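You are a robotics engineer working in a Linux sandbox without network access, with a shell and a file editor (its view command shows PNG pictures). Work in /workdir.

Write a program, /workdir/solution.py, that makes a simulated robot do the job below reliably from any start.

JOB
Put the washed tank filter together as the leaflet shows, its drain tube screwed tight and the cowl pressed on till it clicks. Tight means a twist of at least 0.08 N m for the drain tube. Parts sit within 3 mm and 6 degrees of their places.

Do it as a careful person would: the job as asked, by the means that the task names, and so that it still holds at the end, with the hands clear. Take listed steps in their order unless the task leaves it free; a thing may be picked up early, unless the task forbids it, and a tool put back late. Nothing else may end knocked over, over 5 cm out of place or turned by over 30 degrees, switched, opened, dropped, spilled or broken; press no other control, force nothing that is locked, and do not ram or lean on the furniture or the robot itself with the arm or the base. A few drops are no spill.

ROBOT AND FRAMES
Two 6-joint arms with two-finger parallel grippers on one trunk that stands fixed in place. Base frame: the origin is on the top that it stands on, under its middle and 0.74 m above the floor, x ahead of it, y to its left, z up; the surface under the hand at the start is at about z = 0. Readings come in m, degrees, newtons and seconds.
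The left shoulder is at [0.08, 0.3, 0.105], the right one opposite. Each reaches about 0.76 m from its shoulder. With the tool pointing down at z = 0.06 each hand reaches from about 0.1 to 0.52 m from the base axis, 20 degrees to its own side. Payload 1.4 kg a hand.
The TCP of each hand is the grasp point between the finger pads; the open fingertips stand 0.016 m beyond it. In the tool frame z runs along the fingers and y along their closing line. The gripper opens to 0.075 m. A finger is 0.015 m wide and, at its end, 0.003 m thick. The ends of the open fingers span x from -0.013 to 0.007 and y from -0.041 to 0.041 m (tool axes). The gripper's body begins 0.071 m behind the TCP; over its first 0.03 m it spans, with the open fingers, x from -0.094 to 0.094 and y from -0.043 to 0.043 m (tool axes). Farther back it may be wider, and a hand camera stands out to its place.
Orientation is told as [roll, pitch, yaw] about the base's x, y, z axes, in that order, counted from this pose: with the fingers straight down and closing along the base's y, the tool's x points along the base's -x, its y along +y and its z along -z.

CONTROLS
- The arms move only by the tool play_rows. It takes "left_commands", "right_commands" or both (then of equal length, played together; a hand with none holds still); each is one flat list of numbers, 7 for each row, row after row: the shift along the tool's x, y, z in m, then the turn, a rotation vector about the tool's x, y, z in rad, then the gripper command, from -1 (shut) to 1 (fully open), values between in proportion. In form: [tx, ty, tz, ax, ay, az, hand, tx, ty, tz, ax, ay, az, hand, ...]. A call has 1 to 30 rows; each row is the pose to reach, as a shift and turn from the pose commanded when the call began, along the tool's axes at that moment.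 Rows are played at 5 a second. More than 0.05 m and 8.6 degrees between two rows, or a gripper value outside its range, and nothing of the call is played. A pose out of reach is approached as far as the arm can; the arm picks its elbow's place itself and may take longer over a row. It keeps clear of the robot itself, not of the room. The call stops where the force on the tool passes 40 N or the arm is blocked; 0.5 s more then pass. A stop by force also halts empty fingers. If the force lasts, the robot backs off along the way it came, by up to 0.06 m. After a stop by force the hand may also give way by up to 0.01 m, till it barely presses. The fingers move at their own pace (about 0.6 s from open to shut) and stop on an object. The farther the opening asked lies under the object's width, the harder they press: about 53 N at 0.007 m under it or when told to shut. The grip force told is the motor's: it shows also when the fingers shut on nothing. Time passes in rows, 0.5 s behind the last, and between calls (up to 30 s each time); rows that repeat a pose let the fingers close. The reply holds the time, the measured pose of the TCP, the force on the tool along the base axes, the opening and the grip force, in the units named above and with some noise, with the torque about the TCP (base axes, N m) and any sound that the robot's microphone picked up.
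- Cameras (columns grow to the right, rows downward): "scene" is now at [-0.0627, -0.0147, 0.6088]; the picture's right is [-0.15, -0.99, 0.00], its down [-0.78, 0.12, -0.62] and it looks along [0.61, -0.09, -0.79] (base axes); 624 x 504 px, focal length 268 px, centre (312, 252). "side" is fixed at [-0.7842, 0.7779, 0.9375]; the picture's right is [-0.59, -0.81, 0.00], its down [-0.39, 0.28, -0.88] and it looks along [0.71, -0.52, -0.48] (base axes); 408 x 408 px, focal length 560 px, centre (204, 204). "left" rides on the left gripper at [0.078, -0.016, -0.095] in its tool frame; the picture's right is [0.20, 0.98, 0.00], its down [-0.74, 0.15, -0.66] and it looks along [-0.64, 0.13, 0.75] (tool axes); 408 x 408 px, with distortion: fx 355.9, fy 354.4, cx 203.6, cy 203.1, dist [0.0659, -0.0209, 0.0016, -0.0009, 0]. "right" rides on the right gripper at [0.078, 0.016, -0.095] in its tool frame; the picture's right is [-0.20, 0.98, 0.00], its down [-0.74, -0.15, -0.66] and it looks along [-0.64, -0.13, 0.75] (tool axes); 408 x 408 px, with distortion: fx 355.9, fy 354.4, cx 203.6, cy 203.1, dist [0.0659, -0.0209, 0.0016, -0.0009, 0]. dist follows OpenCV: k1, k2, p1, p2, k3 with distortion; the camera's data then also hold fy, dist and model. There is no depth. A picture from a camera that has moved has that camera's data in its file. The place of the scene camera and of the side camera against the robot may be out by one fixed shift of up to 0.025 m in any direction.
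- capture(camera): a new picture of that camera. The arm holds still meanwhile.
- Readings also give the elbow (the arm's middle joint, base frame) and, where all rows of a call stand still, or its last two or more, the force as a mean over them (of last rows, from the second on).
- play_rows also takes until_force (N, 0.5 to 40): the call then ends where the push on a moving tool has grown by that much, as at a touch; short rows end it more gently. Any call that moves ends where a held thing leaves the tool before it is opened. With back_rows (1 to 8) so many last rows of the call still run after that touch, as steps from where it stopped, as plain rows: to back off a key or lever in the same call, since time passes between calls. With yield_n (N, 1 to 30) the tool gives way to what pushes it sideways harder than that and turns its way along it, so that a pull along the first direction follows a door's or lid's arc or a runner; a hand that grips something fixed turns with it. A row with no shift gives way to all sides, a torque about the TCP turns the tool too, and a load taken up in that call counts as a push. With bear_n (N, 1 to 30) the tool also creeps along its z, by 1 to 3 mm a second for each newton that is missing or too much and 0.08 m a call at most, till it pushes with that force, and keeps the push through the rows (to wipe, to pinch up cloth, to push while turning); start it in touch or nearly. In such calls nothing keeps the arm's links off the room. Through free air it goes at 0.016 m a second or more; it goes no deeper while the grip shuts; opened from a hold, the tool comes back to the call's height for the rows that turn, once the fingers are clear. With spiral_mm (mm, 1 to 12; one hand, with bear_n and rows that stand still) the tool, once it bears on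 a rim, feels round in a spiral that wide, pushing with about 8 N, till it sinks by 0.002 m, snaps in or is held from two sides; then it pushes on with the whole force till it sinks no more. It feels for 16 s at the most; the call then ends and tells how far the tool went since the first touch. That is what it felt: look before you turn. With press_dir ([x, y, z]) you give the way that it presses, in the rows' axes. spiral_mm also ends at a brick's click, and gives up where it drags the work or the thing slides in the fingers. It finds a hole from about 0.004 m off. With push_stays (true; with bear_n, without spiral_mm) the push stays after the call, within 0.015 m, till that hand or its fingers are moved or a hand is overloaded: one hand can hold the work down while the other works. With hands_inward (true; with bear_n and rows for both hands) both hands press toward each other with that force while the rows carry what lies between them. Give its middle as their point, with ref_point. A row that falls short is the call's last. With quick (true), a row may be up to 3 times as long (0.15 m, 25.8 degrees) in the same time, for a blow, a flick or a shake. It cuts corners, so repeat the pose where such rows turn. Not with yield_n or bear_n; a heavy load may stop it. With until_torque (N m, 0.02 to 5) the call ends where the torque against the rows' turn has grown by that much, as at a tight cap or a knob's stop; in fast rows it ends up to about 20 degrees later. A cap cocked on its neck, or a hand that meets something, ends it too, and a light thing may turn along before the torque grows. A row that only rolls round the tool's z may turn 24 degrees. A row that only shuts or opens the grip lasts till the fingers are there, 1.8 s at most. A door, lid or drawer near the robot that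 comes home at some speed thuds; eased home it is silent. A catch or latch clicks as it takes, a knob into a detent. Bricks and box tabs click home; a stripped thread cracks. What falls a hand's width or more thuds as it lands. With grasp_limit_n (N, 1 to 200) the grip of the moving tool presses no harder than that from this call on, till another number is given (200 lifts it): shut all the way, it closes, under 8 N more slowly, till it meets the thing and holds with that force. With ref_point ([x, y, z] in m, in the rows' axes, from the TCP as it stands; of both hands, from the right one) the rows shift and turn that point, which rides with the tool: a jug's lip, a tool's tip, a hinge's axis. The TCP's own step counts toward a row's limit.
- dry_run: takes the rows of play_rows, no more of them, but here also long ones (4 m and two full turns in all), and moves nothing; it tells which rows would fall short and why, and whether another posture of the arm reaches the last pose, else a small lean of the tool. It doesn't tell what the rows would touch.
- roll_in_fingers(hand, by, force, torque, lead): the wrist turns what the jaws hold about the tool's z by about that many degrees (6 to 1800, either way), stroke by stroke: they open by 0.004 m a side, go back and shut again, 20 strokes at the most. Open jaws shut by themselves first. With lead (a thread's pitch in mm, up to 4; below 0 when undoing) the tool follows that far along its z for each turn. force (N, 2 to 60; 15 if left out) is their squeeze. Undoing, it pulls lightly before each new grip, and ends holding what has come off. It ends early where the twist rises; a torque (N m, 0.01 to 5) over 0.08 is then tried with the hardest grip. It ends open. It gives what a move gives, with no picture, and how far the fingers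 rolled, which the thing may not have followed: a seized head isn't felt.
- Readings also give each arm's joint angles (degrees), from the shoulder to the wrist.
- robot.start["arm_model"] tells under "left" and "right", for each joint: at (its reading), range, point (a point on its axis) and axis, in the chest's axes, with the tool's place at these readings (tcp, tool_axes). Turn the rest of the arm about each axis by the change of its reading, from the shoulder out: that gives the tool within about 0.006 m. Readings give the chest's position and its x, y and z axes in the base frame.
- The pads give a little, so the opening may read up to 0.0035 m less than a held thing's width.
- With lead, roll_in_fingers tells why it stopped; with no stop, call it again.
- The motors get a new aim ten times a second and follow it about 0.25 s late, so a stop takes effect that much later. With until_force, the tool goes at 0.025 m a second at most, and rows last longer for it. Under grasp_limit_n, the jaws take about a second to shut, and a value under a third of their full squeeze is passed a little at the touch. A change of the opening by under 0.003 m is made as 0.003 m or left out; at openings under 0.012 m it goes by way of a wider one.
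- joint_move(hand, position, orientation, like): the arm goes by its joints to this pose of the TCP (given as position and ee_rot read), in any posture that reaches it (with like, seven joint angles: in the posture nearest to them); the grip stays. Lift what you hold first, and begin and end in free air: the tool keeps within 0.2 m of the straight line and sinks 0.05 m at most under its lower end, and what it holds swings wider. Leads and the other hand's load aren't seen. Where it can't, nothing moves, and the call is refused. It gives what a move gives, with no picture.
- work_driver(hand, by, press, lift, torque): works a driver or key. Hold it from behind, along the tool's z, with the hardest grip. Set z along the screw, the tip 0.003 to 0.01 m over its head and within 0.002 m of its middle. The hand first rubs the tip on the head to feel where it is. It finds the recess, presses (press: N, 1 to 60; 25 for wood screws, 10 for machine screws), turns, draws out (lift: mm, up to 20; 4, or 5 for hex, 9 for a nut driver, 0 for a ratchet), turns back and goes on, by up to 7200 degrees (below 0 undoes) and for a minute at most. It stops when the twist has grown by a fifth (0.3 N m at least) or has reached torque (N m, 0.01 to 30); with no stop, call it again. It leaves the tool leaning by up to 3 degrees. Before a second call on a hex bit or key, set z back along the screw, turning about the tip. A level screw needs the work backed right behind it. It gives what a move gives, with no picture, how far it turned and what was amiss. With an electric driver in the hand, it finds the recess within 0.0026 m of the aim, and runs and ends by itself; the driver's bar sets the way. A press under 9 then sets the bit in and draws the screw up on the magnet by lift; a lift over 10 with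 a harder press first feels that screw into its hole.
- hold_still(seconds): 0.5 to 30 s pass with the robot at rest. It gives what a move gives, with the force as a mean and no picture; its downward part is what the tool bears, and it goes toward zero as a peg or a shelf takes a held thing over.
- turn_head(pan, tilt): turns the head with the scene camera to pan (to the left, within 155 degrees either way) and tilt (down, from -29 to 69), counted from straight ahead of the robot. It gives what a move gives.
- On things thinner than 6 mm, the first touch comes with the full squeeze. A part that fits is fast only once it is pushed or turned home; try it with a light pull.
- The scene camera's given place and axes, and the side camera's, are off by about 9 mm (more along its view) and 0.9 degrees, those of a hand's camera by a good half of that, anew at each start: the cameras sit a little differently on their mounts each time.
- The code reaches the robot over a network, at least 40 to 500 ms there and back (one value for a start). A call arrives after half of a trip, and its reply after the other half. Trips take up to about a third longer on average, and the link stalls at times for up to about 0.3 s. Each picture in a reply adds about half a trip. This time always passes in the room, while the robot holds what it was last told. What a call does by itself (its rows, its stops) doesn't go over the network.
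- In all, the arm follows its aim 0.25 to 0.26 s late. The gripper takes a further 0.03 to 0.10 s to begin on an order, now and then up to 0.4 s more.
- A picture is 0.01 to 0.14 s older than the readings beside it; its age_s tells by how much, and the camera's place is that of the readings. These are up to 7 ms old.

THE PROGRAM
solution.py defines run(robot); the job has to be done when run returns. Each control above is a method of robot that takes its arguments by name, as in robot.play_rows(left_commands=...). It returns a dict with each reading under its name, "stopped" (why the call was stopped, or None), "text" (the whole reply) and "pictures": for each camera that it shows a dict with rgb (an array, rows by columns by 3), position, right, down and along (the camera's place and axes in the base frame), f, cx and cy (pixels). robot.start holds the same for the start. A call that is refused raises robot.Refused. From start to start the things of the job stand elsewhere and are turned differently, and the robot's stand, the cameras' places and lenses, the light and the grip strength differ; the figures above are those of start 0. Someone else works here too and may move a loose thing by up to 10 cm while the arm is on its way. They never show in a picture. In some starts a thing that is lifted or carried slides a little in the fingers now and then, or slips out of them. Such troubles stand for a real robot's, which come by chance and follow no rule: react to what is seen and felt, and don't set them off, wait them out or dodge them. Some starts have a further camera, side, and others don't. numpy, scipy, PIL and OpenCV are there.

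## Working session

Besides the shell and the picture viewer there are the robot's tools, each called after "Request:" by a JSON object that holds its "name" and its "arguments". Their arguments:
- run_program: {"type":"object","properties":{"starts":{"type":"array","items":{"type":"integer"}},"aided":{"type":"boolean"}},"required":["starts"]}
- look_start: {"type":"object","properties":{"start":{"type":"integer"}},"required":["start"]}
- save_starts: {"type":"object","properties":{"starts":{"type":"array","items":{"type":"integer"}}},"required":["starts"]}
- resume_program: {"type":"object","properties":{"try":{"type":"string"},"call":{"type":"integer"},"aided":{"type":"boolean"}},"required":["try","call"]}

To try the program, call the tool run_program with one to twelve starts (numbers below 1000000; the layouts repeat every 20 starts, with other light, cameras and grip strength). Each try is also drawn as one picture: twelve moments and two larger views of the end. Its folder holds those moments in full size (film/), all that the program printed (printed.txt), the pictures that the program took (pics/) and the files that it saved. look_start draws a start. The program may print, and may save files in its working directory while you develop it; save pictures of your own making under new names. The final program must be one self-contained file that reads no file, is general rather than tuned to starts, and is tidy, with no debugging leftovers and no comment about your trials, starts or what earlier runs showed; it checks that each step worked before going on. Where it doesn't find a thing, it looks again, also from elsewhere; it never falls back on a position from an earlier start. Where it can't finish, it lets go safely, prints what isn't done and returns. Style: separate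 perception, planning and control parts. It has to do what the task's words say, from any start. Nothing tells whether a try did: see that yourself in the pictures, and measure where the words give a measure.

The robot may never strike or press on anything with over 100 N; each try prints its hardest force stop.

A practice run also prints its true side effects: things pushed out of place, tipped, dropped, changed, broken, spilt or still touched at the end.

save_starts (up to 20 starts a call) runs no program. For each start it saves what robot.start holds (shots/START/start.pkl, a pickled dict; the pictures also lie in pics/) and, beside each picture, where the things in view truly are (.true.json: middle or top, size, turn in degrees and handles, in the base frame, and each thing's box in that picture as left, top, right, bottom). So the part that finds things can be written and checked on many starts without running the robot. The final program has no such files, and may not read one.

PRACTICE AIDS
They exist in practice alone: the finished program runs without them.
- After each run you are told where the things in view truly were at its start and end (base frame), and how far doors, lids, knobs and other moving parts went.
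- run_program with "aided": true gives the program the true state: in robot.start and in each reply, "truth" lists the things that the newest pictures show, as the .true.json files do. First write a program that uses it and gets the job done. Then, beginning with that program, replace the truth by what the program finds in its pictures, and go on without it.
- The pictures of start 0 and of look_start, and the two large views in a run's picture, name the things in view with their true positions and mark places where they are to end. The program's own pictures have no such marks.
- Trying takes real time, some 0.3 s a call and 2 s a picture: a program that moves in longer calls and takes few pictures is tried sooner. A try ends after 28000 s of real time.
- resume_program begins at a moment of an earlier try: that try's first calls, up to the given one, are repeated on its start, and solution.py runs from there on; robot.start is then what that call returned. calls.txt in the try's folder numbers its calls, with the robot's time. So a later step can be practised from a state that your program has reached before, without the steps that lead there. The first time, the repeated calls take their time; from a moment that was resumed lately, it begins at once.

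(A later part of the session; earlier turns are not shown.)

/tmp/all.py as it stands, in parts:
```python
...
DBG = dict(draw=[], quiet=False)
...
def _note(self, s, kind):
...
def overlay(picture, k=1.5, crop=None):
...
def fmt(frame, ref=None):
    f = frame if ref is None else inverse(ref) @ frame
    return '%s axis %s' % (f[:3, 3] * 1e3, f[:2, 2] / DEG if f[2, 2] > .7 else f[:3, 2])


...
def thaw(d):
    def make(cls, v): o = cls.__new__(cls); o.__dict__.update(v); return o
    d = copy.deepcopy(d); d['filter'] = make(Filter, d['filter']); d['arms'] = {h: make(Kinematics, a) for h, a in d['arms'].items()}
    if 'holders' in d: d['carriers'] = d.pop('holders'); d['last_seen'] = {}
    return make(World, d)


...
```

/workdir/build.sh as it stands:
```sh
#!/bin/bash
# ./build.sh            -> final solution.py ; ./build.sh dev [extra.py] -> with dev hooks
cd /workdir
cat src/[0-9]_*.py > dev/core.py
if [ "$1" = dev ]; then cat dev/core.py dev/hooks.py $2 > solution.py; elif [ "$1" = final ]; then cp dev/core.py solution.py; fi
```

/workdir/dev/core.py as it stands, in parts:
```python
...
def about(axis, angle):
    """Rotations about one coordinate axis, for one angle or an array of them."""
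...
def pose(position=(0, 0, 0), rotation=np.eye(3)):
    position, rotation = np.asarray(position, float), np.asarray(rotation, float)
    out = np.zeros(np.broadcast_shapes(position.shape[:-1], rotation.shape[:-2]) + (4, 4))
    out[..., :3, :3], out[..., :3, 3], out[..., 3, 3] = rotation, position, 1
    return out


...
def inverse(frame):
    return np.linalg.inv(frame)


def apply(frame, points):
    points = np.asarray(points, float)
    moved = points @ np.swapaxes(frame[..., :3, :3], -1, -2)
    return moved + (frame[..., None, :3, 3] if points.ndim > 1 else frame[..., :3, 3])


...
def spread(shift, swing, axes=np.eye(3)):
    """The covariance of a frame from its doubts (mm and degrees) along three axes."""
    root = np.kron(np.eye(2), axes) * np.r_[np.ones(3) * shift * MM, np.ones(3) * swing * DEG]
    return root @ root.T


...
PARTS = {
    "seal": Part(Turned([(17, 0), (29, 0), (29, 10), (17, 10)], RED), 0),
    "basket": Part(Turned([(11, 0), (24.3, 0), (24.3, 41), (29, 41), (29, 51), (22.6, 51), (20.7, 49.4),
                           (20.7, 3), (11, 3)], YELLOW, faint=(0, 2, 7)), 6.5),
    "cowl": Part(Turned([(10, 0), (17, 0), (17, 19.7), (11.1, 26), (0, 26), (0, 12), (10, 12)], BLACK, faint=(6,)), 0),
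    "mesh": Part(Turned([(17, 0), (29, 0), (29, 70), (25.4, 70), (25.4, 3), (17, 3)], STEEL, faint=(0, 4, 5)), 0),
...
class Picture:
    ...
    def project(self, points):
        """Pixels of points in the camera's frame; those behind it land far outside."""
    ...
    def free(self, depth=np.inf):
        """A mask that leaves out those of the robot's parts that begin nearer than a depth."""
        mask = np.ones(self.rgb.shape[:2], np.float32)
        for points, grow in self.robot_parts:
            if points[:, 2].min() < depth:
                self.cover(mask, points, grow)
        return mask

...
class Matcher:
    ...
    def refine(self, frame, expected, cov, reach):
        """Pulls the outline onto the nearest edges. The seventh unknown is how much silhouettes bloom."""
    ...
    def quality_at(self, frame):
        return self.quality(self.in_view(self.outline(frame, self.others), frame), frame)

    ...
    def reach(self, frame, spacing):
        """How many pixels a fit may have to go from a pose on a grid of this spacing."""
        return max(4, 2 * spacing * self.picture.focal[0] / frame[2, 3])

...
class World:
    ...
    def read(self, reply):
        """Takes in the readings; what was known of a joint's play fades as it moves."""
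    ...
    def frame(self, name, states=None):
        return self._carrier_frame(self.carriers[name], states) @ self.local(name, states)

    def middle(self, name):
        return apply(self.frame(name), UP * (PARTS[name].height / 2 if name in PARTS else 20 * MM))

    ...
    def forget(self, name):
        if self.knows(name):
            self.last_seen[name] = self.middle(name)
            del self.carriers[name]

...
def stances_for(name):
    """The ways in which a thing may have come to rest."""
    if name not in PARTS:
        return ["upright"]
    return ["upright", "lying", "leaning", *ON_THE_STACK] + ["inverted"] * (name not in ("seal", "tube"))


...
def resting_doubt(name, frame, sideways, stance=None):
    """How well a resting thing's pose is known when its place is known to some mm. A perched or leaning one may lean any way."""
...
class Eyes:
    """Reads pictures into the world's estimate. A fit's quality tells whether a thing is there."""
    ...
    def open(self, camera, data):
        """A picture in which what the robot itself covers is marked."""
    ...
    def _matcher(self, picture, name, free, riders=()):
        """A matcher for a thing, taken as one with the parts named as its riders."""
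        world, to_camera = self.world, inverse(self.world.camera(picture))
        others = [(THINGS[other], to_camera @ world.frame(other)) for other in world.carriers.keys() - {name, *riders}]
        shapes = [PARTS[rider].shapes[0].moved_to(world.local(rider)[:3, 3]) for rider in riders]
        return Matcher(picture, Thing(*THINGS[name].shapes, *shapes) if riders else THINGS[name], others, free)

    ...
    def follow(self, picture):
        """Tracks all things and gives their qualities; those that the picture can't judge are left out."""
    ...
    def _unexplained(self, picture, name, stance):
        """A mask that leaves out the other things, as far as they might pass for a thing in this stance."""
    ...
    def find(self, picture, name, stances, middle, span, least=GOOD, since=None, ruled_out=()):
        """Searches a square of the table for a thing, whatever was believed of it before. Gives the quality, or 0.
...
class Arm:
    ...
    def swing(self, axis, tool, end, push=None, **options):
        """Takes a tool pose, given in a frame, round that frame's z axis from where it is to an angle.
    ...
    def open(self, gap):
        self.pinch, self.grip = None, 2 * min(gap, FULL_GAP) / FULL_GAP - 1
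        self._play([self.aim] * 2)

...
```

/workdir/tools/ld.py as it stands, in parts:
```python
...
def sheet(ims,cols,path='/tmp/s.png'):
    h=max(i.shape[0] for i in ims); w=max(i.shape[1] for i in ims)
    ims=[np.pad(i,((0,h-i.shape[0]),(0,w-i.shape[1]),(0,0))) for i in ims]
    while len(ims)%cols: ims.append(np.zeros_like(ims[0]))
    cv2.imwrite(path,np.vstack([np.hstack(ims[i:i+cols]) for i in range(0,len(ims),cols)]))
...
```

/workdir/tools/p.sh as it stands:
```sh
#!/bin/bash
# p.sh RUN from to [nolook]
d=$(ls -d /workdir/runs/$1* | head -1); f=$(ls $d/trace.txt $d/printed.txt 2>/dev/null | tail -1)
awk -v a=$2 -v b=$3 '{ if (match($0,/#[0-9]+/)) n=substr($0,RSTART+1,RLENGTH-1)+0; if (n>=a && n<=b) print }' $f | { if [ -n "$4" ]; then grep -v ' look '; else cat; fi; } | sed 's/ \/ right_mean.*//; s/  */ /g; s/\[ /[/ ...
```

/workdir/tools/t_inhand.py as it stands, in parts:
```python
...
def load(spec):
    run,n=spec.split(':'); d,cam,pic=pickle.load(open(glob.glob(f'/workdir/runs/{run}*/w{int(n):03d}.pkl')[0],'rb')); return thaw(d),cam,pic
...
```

```bash
cd /workdir && cat tools/ld.py dev/hooks.py tools/t_look.py tools/vq.py tools/t_find.py | head -330; W=170 tools/p.sh 039_start153 100 150 | head -90
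```

```text
import os
exec(compile(open('/workdir/dev/core.py').read()+open('/workdir/dev/hooks.py').read(),'/tmp/all.py','exec'))
open('/tmp/all.py','w').write(open('/workdir/dev/core.py').read()+open('/workdir/dev/hooks.py').read())
def sheet(ims,cols,path='/tmp/s.png'):
    h=max(i.shape[0] for i in ims); w=max(i.shape[1] for i in ims)
    ims=[np.pad(i,((0,h-i.shape[0]),(0,w-i.shape[1]),(0,0))) for i in ims]
    while len(ims)%cols: ims.append(np.zeros_like(ims[0]))
    cv2.imwrite(path,np.vstack([np.hstack(ims[i:i+cols]) for i in range(0,len(ims),cols)]))
def plot(x,y,title='',c=None,size=(260,240),line=False):
    x,y=np.asarray(x,float),np.asarray(y,float); W,H=size; im=np.full((H,W,3),255,np.uint8)
    lo=np.array([x.min(),y.min()]); hi=np.array([x.max(),y.max()]); pad=(hi-lo)*.06+1e-9; lo-=pad; hi+=pad
    P=lambda a,b:(int(30+(a-lo[0])/(hi[0]-lo[0])*(W-34)),int(H-16-(b-lo[1])/(hi[1]-lo[1])*(H-32)))
    for k in (0,1):
        s=10**np.floor(np.log10((hi[k]-lo[k])/2.5)); s*=max(m for m in (1,2,5) if s*m<=(hi[k]-lo[k])/2.5)
        for v in np.arange(np.ceil(lo[k]/s)*s,hi[k],s):
            a,b=(P(v,lo[1]),P(v,hi[1])) if k==0 else (P(lo[0],v),P(hi[0],v))
            cv2.line(im,a,b,(120,)*3 if abs(v)<s/9 else (220,)*3); cv2.putText(im,'%.3g'%(round(v/s)*s),(a[0]-8,H-4) if k==0 else (0,a[1]+3),0,.33,(0,0,0),1,cv2.LINE_AA)
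    for i in range(len(x)):
        col=(0,0,0) if c is None else [(255,0,0),(0,160,0),(0,0,255),(200,0,200),(0,160,200)][int(c[i])%5]
        cv2.circle(im,P(x[i],y[i]),2,col,-1,cv2.LINE_AA)
        if line and i: cv2.line(im,P(x[i-1],y[i-1]),P(x[i],y[i]),(150,)*3)
    cv2.putText(im,title,(34,12),0,.42,(0,0,200),1,cv2.LINE_AA); return im


# ---------------- development hooks (not part of the final program) ----------------
import pickle, time, re
np.set_printoptions(precision=2, suppress=True, linewidth=200)
DBG = dict(draw=[], quiet=False)


def _wrap(cls, name):
    def deco(f):
        orig = getattr(cls, name)
        setattr(cls, name, lambda self, *a, **k: f(orig, self, *a, **k))
    return deco


def thing_name(thing):
    return next((n for n, t in THINGS.items() if t is thing), 'fingers' if len(thing.shapes) == 1 else 'stack')


def _note(self, s, kind):
    if s is not None:
        o = self.in_view(self.outline(s.frame, self.others), s.frame)
        if len(o.points):
            px, nm = self.picture.draw(o, s.frame)
            DBG['draw'].append((thing_name(self.thing), kind, s, px, self.picture.agreement(px[None], nm[None])[0]))
    return s


@_wrap(Matcher, 'track')
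def _(orig, self, *a, **k): return _note(self, orig(self, *a, **k), 't')


@_wrap(Eyes, '_track')
def _(orig, self, picture, name, placed):  
    n = len(DBG['draw']); DBG['last'] = None
    out = orig(self, picture, name, placed)
    new = DBG['draw'][n:]
    keep = [d for d in new if d[2] is DBG['last']]
    if keep and keep[0] is not new[0]: keep = [(keep[0][0] + '!(%.2f)' % new[0][2].quality,) + keep[0][1:]]
    DBG['draw'][n:] = keep
    return out


@_wrap(Eyes, '_accept')
def _(orig, self, f, s):
    DBG['last'] = s
    return orig(self, f, s)


@_wrap(Eyes, 'find')
def _(orig, self, picture, name, stances, middle, span, *a, **k):
    t = time.process_time(); q = orig(self, picture, name, stances, middle, span, *a, **k); w = self.world
    if q:
        m = self._matcher(picture, name, picture.free()); f = self._frame_of(picture, name)(None)
        _note(m, Sighting(f, 0, 0, q, 0, 0), 'S')
    if not DBG['quiet']:
        print('   #%d find %s %s in %s span %.2f -> q%.2f %s (%.1fs)' % (LOG['n'], name, ','.join(s[:2] for s in stances), picture.camera, span, q, fmt(w.frame(name)) if q else '', time.process_time() - t))
    if 'job' in LOG and not LOG.get('looking'):
        keep = list(DBG['draw']); cv2.imwrite('v%03d_%s_f.jpg' % (LOG['n'], picture.camera), overlay(picture, 1.5 if picture.camera in HANDS else 1.2)[0], [1, 92]); DBG['draw'] = keep
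    return q


def overlay(picture, k=1.5, crop=None):
    im = (np.clip(picture.rgb[:, :, ::-1] * 200, 0, 255) * (0.6 + 0.4 * picture.free()[..., None])).astype(np.uint8)
    im = cv2.resize(im, None, fx=k, fy=k, interpolation=cv2.INTER_CUBIC)
    text = []
    for name, kind, s, px, ag in DBG['draw']:
        ok = s.quality > Eyes.GOOD and s.surprise < 60
        for (u, v), a in zip(px, ag):
            cv2.circle(im, (int(((u + .5) * k - .5) * 16), int(((v + .5) * k - .5) * 16)), 13, (0, 0, 255) if not ok else (0, 255, 0) if a > .4 else (255, 0, 255), -1, cv2.LINE_AA, 4)
        text.append('%s%s q%.2f n%d s%.0f' % (name, '*' if kind == 'S' else '', s.quality, len(px), s.surprise))
    if crop is not None: im = im[int(crop[1] * k):int(crop[3] * k), int(crop[0] * k):int(crop[2] * k)].copy()
    for i, t in enumerate(text): cv2.putText(im, t, (4, im.shape[0] - 6 - 14 * i), 0, .45, (0, 255, 255), 1, cv2.LINE_AA)
    DBG['draw'] = []
    return im, ' | '.join(text)


def fmt(frame, ref=None):
    f = frame if ref is None else inverse(ref) @ frame
    return '%s axis %s' % (f[:3, 3] * 1e3, f[:2, 2] / DEG if f[2, 2] > .7 else f[:3, 2])


def freeze(w):
    d = copy.deepcopy(vars(w)); d['filter'] = vars(d['filter']); d['arms'] = {h: vars(a) for h, a in d['arms'].items()}
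    return d


def thaw(d):
    def make(cls, v): o = cls.__new__(cls); o.__dict__.update(v); return o
    d = copy.deepcopy(d); d['filter'] = make(Filter, d['filter']); d['arms'] = {h: make(Kinematics, a) for h, a in d['arms'].items()}
    if 'holders' in d: d['carriers'] = d.pop('holders'); d['last_seen'] = {}
    return make(World, d)


LOG = dict(calls=[], looks=0, n=0, t0=time.time())


class Spy:
    def __init__(s, robot): s._r = robot; s.start = robot.start; s.Refused = robot.Refused
    def __getattr__(s, name):
        def call(**k):
            try: r = getattr(s._r, name)(**k)
            finally: LOG['n'] += 1
            LOG['calls'].append((name, k, {a: b for a, b in r.items() if a != 'pictures'}))
            if name == 'capture': LOG['pic'] = r['pictures'][k['camera']]
            elif r.get('stopped') or r.get('heard'):
                print('   #%d %s %s -> STOP %s | HEARD %s' % (LOG['n'], name, {a: b for a, b in k.items() if 'commands' not in a}, r.get('stopped'), r.get('heard')))
            return r
        return call


@_wrap(Job, '__init__')
def _(orig, self, robot):
    LOG['job'] = self; orig(self, Spy(robot))


@_wrap(Scout, '_read')
def _(orig, self, camera):
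    w = self.world; a = w.tool(camera) if camera in HANDS else None; DBG['draw'] = []; before = freeze(w)
    LOG['looking'] = True; out = orig(self, camera); LOG['looks'] += 1; LOG['looking'] = False
    im, tx = overlay(self.picture, 1.5 if camera in HANDS else 1.2); cv2.imwrite('v%03d_%s.jpg' % (LOG['n'], camera), im, [1, 88])
    pickle.dump((before, camera, LOG['pic']), open('w%03d.pkl' % LOG['n'], 'wb'))
    print('  #%d look %s corr %s: %s' % (LOG['n'], camera, None if a is None else difference(w.tool(camera), a)[:3] * 1e3, tx))
    for n in PARTS:
        if w.knows(n) and w.knows('sump') and w.carriers[n] and (n in out or w.holder(n)) and camera in HANDS:
            print('       %s on sump %s' % (n, fmt(w.frame(n), level(w, 'sump', 0))), ('in hand ' + fmt(w.local(n))) if w.holder(n) else '')
    return out


@_wrap(Arm, '_call')
def _(orig, self, aims, **k):
    q0, a0 = self.world.joints[self.hand].copy(), self.aim.copy()
    out = orig(self, aims, **k)
    LOG.setdefault('plays', []).append(dict(hand=self.hand, q0=q0, a0=a0, aims=np.array(aims), q1=self.world.joints[self.hand].copy(), ok=out, k=k, held=self.world.carried(self.hand), n=LOG['n']))
    if LOG.get('pressing'):
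        r = self.reply; print('     pressed: tip', (self.fingertips - self.world.frame('sump')[:3, 3]) * 1e3, 'F', r.get(self.hand + '_mean force'), r[self.hand + '_ft_force'], 'T', r[self.hand + '_wrist_torque'], 'lag', (self.aim - self.world.joints[self.hand]) / DEG)
    return out


def _trace(name):
    @_wrap(Arm, name)
    def _(orig, self, *a, **k):
        LOG['depth'] = LOG.get('depth', 0) + 1; n0 = LOG['n']; LOG['pressing'] = name == 'press'
        try: out = orig(self, *a, **k)
        finally: LOG['depth'] -= 1
        if not LOG['depth']:
            r, h = self.reply, self.hand; g = a[0] if a and np.shape(a[0]) == (4, 4) and name != 'swing' else None
            print('  #%d %s %s(%d)%s' % (LOG['n'], h, name, LOG['n'] - n0, '' if out is None else ' -> %s' % out), 'at', self.tool[:3, 3] * 1e3, '' if g is None else 'miss %s' % (difference(self.tool, g) * np.r_[[1e3] * 3, [1 / DEG] * 3]),
                  'F', r[h + '_ft_force'], 'Tz', r[h + '_wrist_torque'][2], 'gap %.1f' % (self.gap * 1e3), r[h + '_grip_force'])
        return out


for _n in ('travel', 'move', 'settle', 'open', 'grasp', 'press', 'swing'): _trace(_n)
_plan_next_move, _plan_strokes, _plan_tamping = plan_next_move, plan_strokes, plan_tamping


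def plan_next_move(world, name, *a, **k):
    t = time.process_time(); g, seat = _plan_next_move(world, name, *a, **k); T = world.frame(name) @ g.tool
    print('GRASP', name, stance_of(world.frame(name)), g.hand, 'cost %.1f' % g.cost, 'tilt %.0f' % (np.arccos(-g.tool[2, 2]) / DEG), 'h %.0f' % (apply(g.tool, [0, 0, FINGERTIP])[2] * 1e3), 'q', (world.arms[g.hand].solve(T)[0] / DEG).round(),
          'home' if seat.mouths else 'REST ' + fmt(seat.frame), '%.1fs' % (time.process_time() - t))
    return g, seat


def plan_strokes(world):
    h, tool, angle = _plan_strokes(world)
    print('STROKES', h, 'tilt %.0f' % (np.arccos(-tool[2, 2]) / DEG), 'angle %.0f' % (angle / DEG), 'q', (world.arms[h].solve(level(world, 'sump', 0) @ tool)[0] / DEG).round())
    return h, tool, angle


def plan_tamping(world, across):
    h, tool = _plan_tamping(world, across)
    print('TAMP', h, 'tilt %.0f' % (np.arccos(-tool[2, 2]) / DEG), 'q', (world.arms[h].solve(level(world, 'sump', 0) @ tool)[0] / DEG).round())
    return h, tool


def _announce(cls, name, save=False):
    @_wrap(cls, name)
    def _(orig, self, *a, **k):
        print('== #%d %s %s  (%.0fs)' % (LOG['n'], name, a[0] if a and isinstance(a[0], str) else '', time.time() - LOG['t0']))
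        if save: checkpoint(LOG['job'], name)
        out = orig(self, *a, **k)
        if out is not None: print('== #%d %s -> %s' % (LOG['n'], name, out))
        return out


for _n in ('fit', 'recover', 'tamp_seal', 'screw_tube', 'put'): _announce(Job, _n, True)
for _n in ('nip', 'leave', 'enter'): _announce(Job, _n)
_announce(Scout, 'locate')


def checkpoint(job, tag=''):
    arms = {h: {k: v for k, v in vars(a).items() if k not in ('robot', 'world', 'kinematics', 'reply')} for h, a in job.arms.items()}
    rest = {k: v for k, v in vars(job).items() if isinstance(v, (set, list, int, float, str, bool, np.bool_))}
    pickle.dump((freeze(job.world), arms, rest, job.scout.oriented), open('ck%03d.pkl' % LOG['n'], 'wb'))


def resume(robot, run, n):
    import glob
    w, arms, rest, oriented = pickle.load(open(glob.glob('/workdir/runs/%s*/ck%03d.pkl' % (run, n))[0], 'rb'))
    job = Job.__new__(Job); spy = Spy(robot); job.world = thaw(w); vars(job).update(rest); LOG['n'] = n; LOG['job'] = job
    job.troubles = (StepFailed, robot.Refused); LOG['calls'] = [None] * n
    if 'left_position' in robot.start: job.world.read(robot.start)
    job.arms = {h: Arm(spy, job.world, h) for h in HANDS}
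    for h in HANDS: vars(job.arms[h]).update(arms[h])
    job.scout = Scout(spy, job.world, job.arms); job.scout.oriented = oriented; job.scout.take_stock = lambda: None
    f0 = sorted(glob.glob('/workdir/runs/%s*/v*_scene.jpg' % run))[0]; job.scout.first_overview = Picture('scene', pickle.load(open(f0[:-14] + 'w' + f0[-13:-10] + '.pkl', 'rb'))[2])
    return job


_run = run


def run(robot):
    import contextlib
    try:
        with open('trace.txt', 'w', buffering=1) as f, contextlib.redirect_stdout(f):
            try: _run(robot)
            finally: print('== end #%d looks %d  %.0fs' % (LOG['n'], LOG['looks'], time.time() - LOG['t0']))
    finally:
        n = 0
        for line in open('trace.txt'):
            m = re.search(r'#(\d+)', line); n = m[1] if m else n
            if re.match(r'Setback|Giving|Not done|The tank|== end|.*nip ->', line): print('#%s' % n, line.strip())
        w = LOG['job'].world
        print(' '.join('%s %s' % (k, np.round(w.local(k)[:3, 3] * 1e3, 1).tolist()) for k in w.carried('sump')))
        pickle.dump({k: v for k, v in LOG.items() if k in ('calls', 'plays')}, open('log.pkl', 'wb'))
# t_look.py run:n...  replay Scout.look with the present code
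exec(open('/workdir/tools/ld.py').read())
import sys,glob,os
os.chdir('/tmp')
class R:
    def capture(s,camera): return dict(pictures={camera:s.pic})
for spec in sys.argv[1:]:
    run,n=spec.split(':'); d,cam,pic=pickle.load(open(glob.glob(f'/workdir/runs/{run}*/w{int(n):03d}.pkl')[0],'rb'))
    w=thaw(d); r=R(); r.pic=pic; LOG['pic']=pic; LOG['n']=int(n); s=Scout(r,w,{}); s._read(cam)
import cv2,numpy as np,sys,glob
# vq.py cols width run:n[f][c] ...  first overlay at or after call n (f: the find one; s: scene, cropped; h: a hand's)
cols=int(sys.argv[1]); W=int(sys.argv[2]); ims=[]
for a in sys.argv[3:]:
    run,n=a.split(':'); run=sorted(glob.glob(f"/workdir/runs/{run}*"))[0]; k=int(n.rstrip('fsh'))
    fs=[f for f in sorted(glob.glob(run+'/v*.jpg')) if int(f.split('/')[-1][1:4])>=k and ('f' in n)==f.endswith('_f.jpg') and ('s' not in n or 'scene' in f) and ('h' not in n or 'scene' not in f)]
    f=fs[0]; im=cv2.imread(f)
    if 'scene' in f: im=im[130:490,190:550]
    im=cv2.resize(im,(W,W),interpolation=cv2.INTER_AREA if im.shape[0]>W else cv2.INTER_CUBIC); cv2.putText(im,run[-2:]+':'+f.split('/')[-1][1:-4],(4,16),0,.55,(0,0,255),2); ims.append(im)
while len(ims)%cols: ims.append(ims[0]*0)
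cv2.imwrite('/tmp/s.png',np.vstack([np.hstack(ims[i:i+cols]) for i in range(0,len(ims),cols)]))
# replays the logged searches of recoveries with a given build (core+hooks); writes the results
import sys,glob,os
exec(compile(open(sys.argv[1]).read(),sys.argv[1],'exec'))
DBG['quiet']=True; os.chdir('/tmp'); ST=dict(up='upright',ly='lying',le='leaning',st='stacked',pe='perched'); ST['in']='inverted'
out={}
for pat in sys.argv[3:]:
  for r in sorted(glob.glob(f'/workdir/runs/{pat}*')):
    if not os.path.exists(r+'/trace.txt'): continue
    for l in open(r+'/trace.txt'):
        m=re.search(r'#(\d+) find (\w+) (\S+) in (\w+) span ([\d.]+) -> q([\d.]+) \[([^\]]*)\] axis \[([^\]]*)\]',l)
        if not m or int(m[1])<=4 or ',' not in m[3] or float(m[6])<.5: continue
        f=r+'/w%03d.pkl'%int(m[1])
        if not os.path.exists(f): continue
        b,cam,pic=pickle.load(open(f,'rb')); w=thaw(b); e=Eyes(w); p=e.open(cam,pic); name=m[2]
        if w.holder(name): continue
        e.follow(p); old=np.array(m[7].split(),float)*1e-3; ax=np.array(m[8].split(),float)
        mid=old+(ax*PARTS[name].height/2 if len(ax)==3 and name in PARTS else 0)
        w.forget(name); DBG['draw']=[]
        q=e.find(p,name,stances_for(name),mid,0.04,least=.4)
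        c=p.project(apply(inverse(w.camera(p)),mid)); s=45 if cam=='scene' else 130; c=np.clip(c,s,p.size-s)
        im=overlay(p,130/s,(c[0]-s,c[1]-s,c[0]+s,c[1]+s))[0]
        out[r.split('/')[-1],int(m[1]),name,cam]=(q,w.frame(name) if q else None,w.middle(name) if q else None,im)
pickle.dump(out,open(sys.argv[2],'wb'))
 #100 left move(1) at [347.54 -95.71 67.12] miss [0.79 1.67 -1.3 0.17 0. 0.17] F [0.2, -0.7, -2.4] Tz 0.03 gap 75.2 0.0
 #101 look left corr [-1.35 0.42 0.78]: mesh q0.62 n295 s8 | board q0.95 n41 s13 | tube q0.71 n135 s1 | basket q0.82 n19 s1
 #102 left move(1) at [347.7 -104. 53.26] miss [0. -0.65 -2.17 -0.01 0.13 0.3] F [-1.6, 2.1, -0.9] Tz 0.03 gap 75.2 0.0
 #104 left settle(2) at [346.95 -103.4 55.55] miss [-0.75 -0.05 0.12 0.14 0.24 0.16] F [-1.8, 2.7, -0.3] Tz -0.05 gap 75.2 0.0
 #105 look left corr [0.23 0.11 0.67]: mesh q0.58 n305 s3 | tube q0.69 n147 s3 | board q0.91 n35 s5
 #106 left grasp(1) at [347.82 -103.69 57.82] F [2.0, -1.1, 1.6] Tz 0.02 gap 57.6 16.2
 #107 look left corr [-0.28 -0.07 -0.23]: mesh q0.69 n217 s3 | board q0.96 n36 s2 | tube q0.71 n143 s3
 mesh on sump [47.2 -244.05 7.17] axis [0.04 -0.22] in hand [11.06 0.3 49.66] axis [-0.37 -0. -0.93]
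 #108 left move(1) at [349.42 -102.89 92.78] miss [1.87 0.87 0.19 0.04 -0.03 0.04] F [6.1, -6.2, 2.4] Tz 0.03 gap 57.6 16.6
 #109 look left corr [-0.63 0.7 -1.17]: mesh q0.72 n217 s0 | board q0.83 n36 s2 | basket q0.13 n22 s0 | tube!(0.07) q0.82 n62 s1
 mesh on sump [48.25 -242.22 41.03] axis [0.31 -0.55] in hand [11.01 0.19 49.8] axis [-0.38 -0. -0.93]
== #109 put mesh (252s)
 #111 play_rows {} -> STOP stopped in row 5 (left hand): the held thing left the tool; the commanded pose is now the measured one | HEARD None
Setback: the part slipped out of the fingers
== #111 recover (258s)
 #112 left open(1) at [308.16 92.13 112.27] F [0.6, -1.8, 1.7] Tz 0.06 gap 44.8 0.0
 #113 left move(1) at [292.21 106.73 162.5] miss [-0.31 0.78 -0.65 0.2 0.23 0.1] F [-1.4, 1.2, -1.6] Tz -0.02 gap 44.8 0.0
 #114 left travel(1) at [255.57 339.66 190.7] miss [-0.16 -1.72 0.7 -0.01 -0.05 -0.18] F [0.5, -1.0, -0.4] Tz -0.03 gap 44.8 0.1
 #115 look scene corr None: basket q0.80 n127 s0 | sump q0.55 n250 s0 | board q0.74 n128 s1 | tube!(0.15) q0.67 n85 s12 | cowl q0.63 n48 s0
== #115 locate mesh (264s)
 #116 look scene corr None: basket q0.80 n127 s0 | sump q0.55 n250 s0 | board q0.76 n133 s1 | tube q0.66 n85 s0 | cowl q0.63 n48 s0
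 #116 find mesh up,ly,le,st,pe,in in scene span 0.50 -> q0.61 [276.87 69.81 24.33] axis [0.75 -0.3 0.59] (9.6s)
 #117 left travel(1) at [262.6 94.53 152.35] miss [3.08 2.3 -0.94 0.09 -0.09 0.86] F [1.1, -0.5, 1.0] Tz 0.03 gap 44.8 0.1
 #118 find mesh ly in left span 0.13 -> q0.00 (1.1s)
 #118 look left corr [1.71 -1.01 0.5]: sump q0.66 n294 s2 | board q0.88 n64 s1 | mesh q0.16 n94 s16 | cowl q0.80 n70 s0 | tube q0.76 n69 s3
 #118 find mesh up,ly,le,st,pe,in in left span 0.04 -> q0.54 [308.35 87.86 62.52] axis [0.15 -0.82 -0.55] (1.5s)
 #119 left travel(1) at [258.06 51.05 152.61] miss [-1.55 0.45 1.07 -0.09 0.04 -0.42] F [3.2, -3.8, 3.9] Tz 0.05 gap 44.8 0.1
 #120 find mesh in in left span 0.13 -> q0.00 (0.3s)
 #120 look left corr [-0.73 -1.56 -0.11]: sump q0.62 n327 s2 | mesh q0.27 n195 s1 | board q0.85 n72 s1 | tube q0.79 n112 s1 | cowl q0.64 n55 s0
 #121 left travel(1) at [255.41 340.61 190.01] miss [-0.32 -0.77 0.01 -0.21 0.39 -0.59] F [-0.5, 0.5, -1.9] Tz -0.09 gap 44.8 0.0
 #122 look scene corr None: basket q0.80 n127 s0 | sump q0.55 n250 s0 | board q0.76 n133 s1 | tube q0.66 n85 s0 | cowl q0.62 n48 s0
 #122 find mesh up,ly,le,st,pe,in in scene span 0.50 -> q0.45 [225.27 -2.74 68.55] axis [-0.9 -0. -0.43] (9.1s)
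 #123 right travel(1) at [236.11 -105.33 151.89] miss [-2.44 -0.02 -0.15 -0.14 0.12 -0.12] F [0.2, -0.2, -0.2] Tz 0.02 gap 75.2 0.0
 #124 find mesh ly in right span 0.13 -> q0.00 (0.9s)
 #124 look right corr [-16.82 2.64 1.56]: basket q0.79 n219 s5 | board q0.79 n153 s24 | mesh q0.02 n77 s0 | tube q0.61 n85 s2 | cowl q0.60 n68 s1 | sump q0.16 n33 s0
 #125 right travel(1) at [249.5 57.42 138.75] miss [0.52 -0.52 1.24 0.18 -0.08 0.14] F [-0.3, -1.9, -0.5] Tz 0.07 gap 75.2 0.1
 #126 find board up in right span 0.13 -> q0.00 (0.3s)
 #126 find sump up in right span 0.13 -> q0.00 (0.6s)
 #126 look right corr [0. 0. 0.]: sump q0.39 n391 s5 | board q0.34 n61 s4
 #127 right travel(1) at [165.94 -48.03 160.26] miss [1.07 1.22 -1.68 0.11 0.15 -0.08] F [1.3, 1.2, -0.2] Tz -0.01 gap 75.2 0.1
 #128 find mesh ly in right span 0.13 -> q0.00 (1.0s)
 #128 look right corr [4.72 4.69 -1.26]: sump q0.40 n257 s1 | basket q0.80 n76 s9 | board q0.73 n80 s3 | mesh q0.06 n104 s7 | cowl q0.74 n73 s0 | tube q0.57 n54 s0
 #128 find mesh up,ly,le,st,pe,in in right span 0.04 -> q0.00 (1.6s)
 #129 right travel(1) at [256.05 -341.76 192.22] miss [0.32 0.03 2.22 -0.2 -0.32 0.01] F [1.5, -0.6, 3.4] Tz 0.08 gap 75.2 0.2
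 #130 look scene corr None: basket q0.80 n128 s0 | sump q0.56 n250 s0 | board q0.76 n133 s1 | tube q0.65 n86 s0 | cowl q0.63 n48 s0
 #130 find mesh up,ly,le,st,pe,in in scene span 0.50 -> q0.00 (9.0s)
 #131 look scene corr None: basket q0.79 n128 s0 | sump q0.55 n250 s0 | board q0.77 n133 s1 | tube q0.64 n86 s0 | cowl q0.63 n48 s0
 #131 find mesh up,ly,le,st,pe,in in scene span 0.13 -> q0.00 (9.2s)
 #132 left travel(1) at [227.69 142.12 169.9] miss [2.19 0.81 -1.14 0.27 -0.16 0.76] F [-0.1, 0.5, -0.2] Tz 0.05 gap 44.8 0.0
 #133 look left corr [-0.06 0.57 -0.32]: sump q0.58 n391 s0 | board q0.61 n97 s2 | cowl q0.78 n58 s0 | tube q0.71 n42 s0
 #133 find mesh up,ly,le,st,pe,in in left span 0.20 -> q0.47 [224.62 2.78 68.29] axis [-0.06 0.86 -0.51] (14.3s)
 #134 left travel(1) at [188.55 74.14 159.78] miss [0.5 -1.23 1.03 -0.29 -0.02 -0.18] F [1.0, -2.0, 1.8] Tz 0.03 gap 44.8 0.1
 #135 find mesh in in left span 0.13 -> q0.00 (0.4s)
 #135 look left corr [0.6 0.66 -1.08]: board q0.60 n105 s3 | basket q0.85 n70 s1 | sump q0.47 n166 s1 | mesh q0.16 n101 s3 | tube q0.70 n99 s6 | cowl q0.63 n58 s1
 #135 find mesh up,ly,le,st,pe,in in left span 0.04 -> q0.00 (1.6s)
 #136 left travel(1) at [329.39 54.14 171.71] miss [-1.6 -0.57 0.67 0.14 -0.39 -0.41] F [-0.7, -0.5, 0.3] Tz -0.04 gap 44.8 0.0
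 #137 look left corr [-0.5 -1.34 0.59]: board q0.84 n117 s2 | tube q0.83 n119 s1 | cowl q0.82 n76 s1
 #137 find mesh up,ly,le,st,pe,in in left span 0.20 -> q0.00 (8.6s)
 #138 left travel(1) at [143.79 87.94 170.86] miss [1.05 0.56 -0.18 0.12 0.44 0.56] F [0.2, -1.2, 2.3] Tz 0.0 gap 44.8 0.0
 #139 look left corr [-0.14 1.35 -1.17]: basket q0.87 n146 s3 | board q0.54 n125 s1 | sump q0.53 n93 s2 | cowl q0.79 n24 s0
 #139 find mesh up,ly,le,st,pe,in in left span 0.20 -> q0.00 (19.0s)
 #140 left travel(1) at [316.12 210.91 172.1] miss [-0.25 -2.33 1.05 0.02 -0.18 -0.57] F [-1.9, 0.0, -3.0] Tz -0.05 gap 44.8 0.0
 #141 look left corr [-1.22 -2.03 1.66]: sump q0.59 n153 s11
 #141 find mesh up,ly,le,st,pe,in in left span 0.20 -> q0.49 [423.84 75.7 75.18] axis [-0.68 -0.04 -0.73] (8.9s)
 #142 left travel(1) at [351.94 99.24 157.93] miss [1.1 1.01 -0.06 -0.18 -0.08 0.22] F [-3.0, 2.6, -1.4] Tz 0.02 gap 44.8 0.0
 #143 find mesh in in left span 0.13 -> q0.00 (0.2s)
 #143 look left corr [1.66 1.89 0.58]: board q0.77 n95 s5 | mesh q0.20 n197 s2 | tube q0.84 n49 s1 | sump q0.39 n19 s0
 #143 find mesh up,ly,le,st,pe,in in left span 0.04 -> q0.00 (1.4s)
 #144 left travel(1) at [156.77 194.63 131.37] miss [-0.48 -0.7 1.15 0.28 0.38 0.02] F [1.4, -3.6, 3.4] Tz 0.05 gap 44.8 0.1
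 #145 look left corr [-0.55 -0.71 -0.81]: sump q0.69 n169 s7
 #145 find mesh up,ly,le,st,pe,in in left span 0.20 -> q0.45 [271.79 209.49 28.93] axis [-0.02 1. 0.09] (14.4s)
 #146 left travel(1) at [236.66 237.34 148.98] miss [0.19 0.36 0.72 0.02 -0.24 0.01] F [-0.4, -1.3, 0.8] Tz 0.05 gap 44.8 0.0
 #147 find mesh ly in left span 0.13 -> q0.46 [285.62 214.17 39.4] axis [0.01 -1. 0.04] (1.0s)
 #147 look left corr [0.18 -0.47 0.33]: sump q0.64 n295 s1 | mesh q0.10 n114 s5 | mesh* q0.46 n182 s0
 #147 find mesh up,ly,le,st,pe,in in left span 0.04 -> q0.52 [283.63 144.05 38.6] axis [-0.01 1. -0.05] (1.7s)
 #148 left travel(1) at [251.7 163.33 152.54] miss [-0.41 1.08 -0.61 -0.17 0.1 0.12] F [-3.4, 2.3, -2.4] Tz 0.02 gap 44.8 0.0
 #149 find mesh ly in left span 0.13 -> q0.00 (1.0s)
 #149 look left corr [0.54 1.06 0.6]: sump q0.54 n272 s4 | mesh q0.01 n170 s0
 #150 left travel(1) at [256.09 339.48 188.52] miss [0.36 -1.9 -1.48 0.01 0.15 -0.58] F [-1.3, 1.1, -3.6] Tz -0.09 gap 44.8 0.1
```

```bash
cd /workdir && python tools/vq.py 3 520 039_start153:116f 039_start153:118 039_start153:118f 039_start153:120 039_start153:133 039_start153:137
```

```text
(no output)
```

View /tmp/s.png

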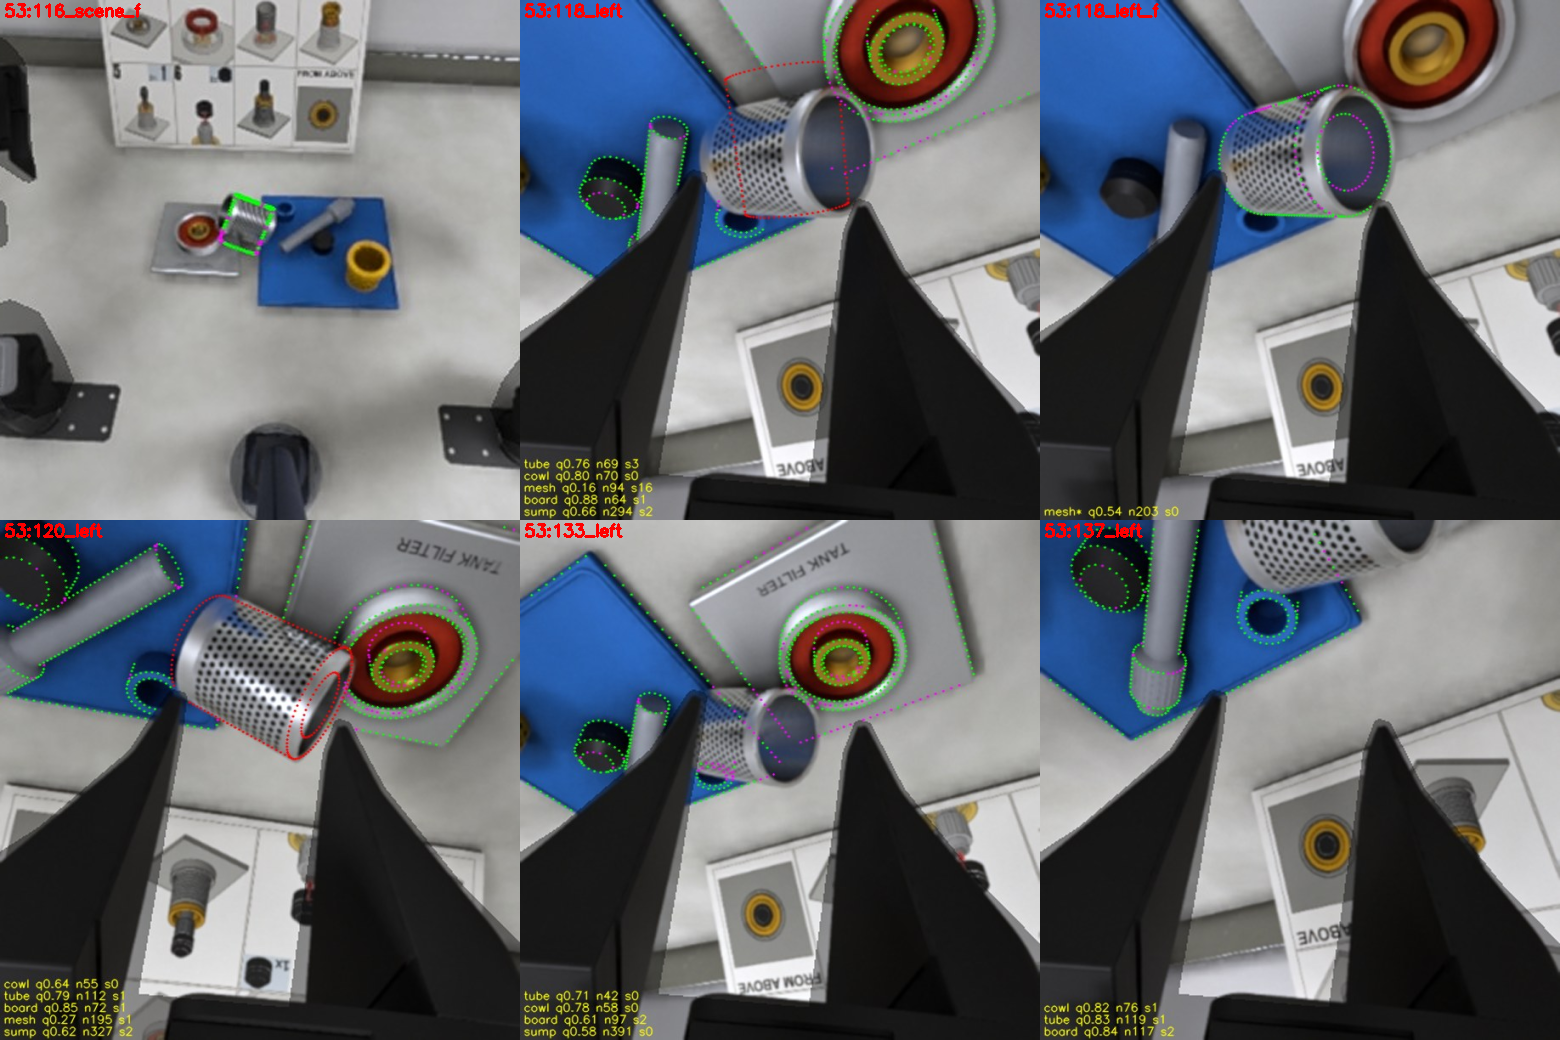

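```bash
cd /workdir && ./build.sh >/dev/null; cat > /tmp/f.py <<'E'
exec(open('/workdir/tools/ld.py').read())
os.chdir('/tmp')
ims=[]
b,cam,pic=pickle.load(open('/workdir/runs/039_start153/w118.pkl','rb')); w=thaw(b); e=Eyes(w); p=e.open(cam,pic); e.follow(p)
q=e.find(p,'mesh',stances_for('mesh'),w.middle('mesh'),0.04,least=.4); F=w.frame('mesh')
flip=pose([0,0,PARTS['mesh'].height],about(0,np.pi))
for n in (118,120,133,116,122):
    b,cam,pic=pickle.load(open('/workdir/runs/039_start153/w%d.pkl'%n,'rb')); w=thaw(b); w.forget('mesh'); e=Eyes(w); p=e.open(cam,pic); e.follow(p)
    camera=w.camera(p); tc=inverse(camera); swing=np.kron(np.eye(2),tc[:3,:3])
    for G in (F,F@flip):
        DBG['draw']=[]
        m=e._matcher(p,'mesh',e._unexplained(p,'mesh','leaning')); u=e._matcher(p,'mesh',p.free())
        cov=resting_doubt('mesh',G,6,'leaning')+spread(1,.3)
        s=m.refine(tc@G,tc@G,swing@cov@swing.T,m.reach(tc@G,0.004))
        if s: print(n,fmt(camera@s.frame),'q %.2f %.2f n%d'%(s.quality,u.quality_at(s.frame),s.count), 'low %.1f'%(1e3*apply(camera@s.frame,PARTS['mesh'].skin)[:,2].min())); _note(u,s,'S')
        c=p.project(apply(tc,apply(G,[0,0,.035]))); s=45 if cam=='scene' else 110; c=np.clip(c,s,p.size-s)
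        ims.append(overlay(p,150/s,(c[0]-s,c[1]-s,c[0]+s,c[1]+s))[0])
sheet(ims[0::2]+ims[1::2],5)
E
python /tmp/f.py
```

```text
   #0 find mesh up,ly,le,st,pe,in in left span 0.04 -> q0.48 [309.1   89.29  60.  ] axis [ 0.14 -0.85 -0.51] (1.7s)
118 [310.09  87.53  62.1 ] axis [ 0.13 -0.82 -0.56] q 0.59 0.56 n116 low -0.2
118 [318.38  31.06  25.08] axis [-0.16  0.84  0.52] q 0.55 0.41 n94 low 1.2
120 [315.09  90.9   59.16] axis [ 0.05 -0.85 -0.52] q 0.59 0.49 n114 low -1.4
120 [315.58  29.94  26.68] axis [-0.01  0.88  0.47] q 0.74 0.67 n110 low 1.5
133 [310.61  90.31  61.16] axis [ 0.2  -0.82 -0.54] q 0.36 0.33 n60 low -0.4
133 [322.18  29.11  23.15] axis [-0.15  0.85  0.51] q 0.25 0.28 n64 low -1.0
116 [311.04  88.83  60.11] axis [ 0.16 -0.78 -0.6 ] q 0.75 0.55 n47 low -4.5
116 [315.98  30.29  23.18] axis [-0.02  0.88  0.48] q 0.82 0.69 n50 low -1.8
122 [310.96  88.84  60.06] axis [ 0.16 -0.78 -0.6 ] q 0.75 0.55 n47 low -4.5
122 [319.62  33.75  23.84] axis [-0.2   0.79  0.58] q 0.65 0.48 n54 low 0.8
```

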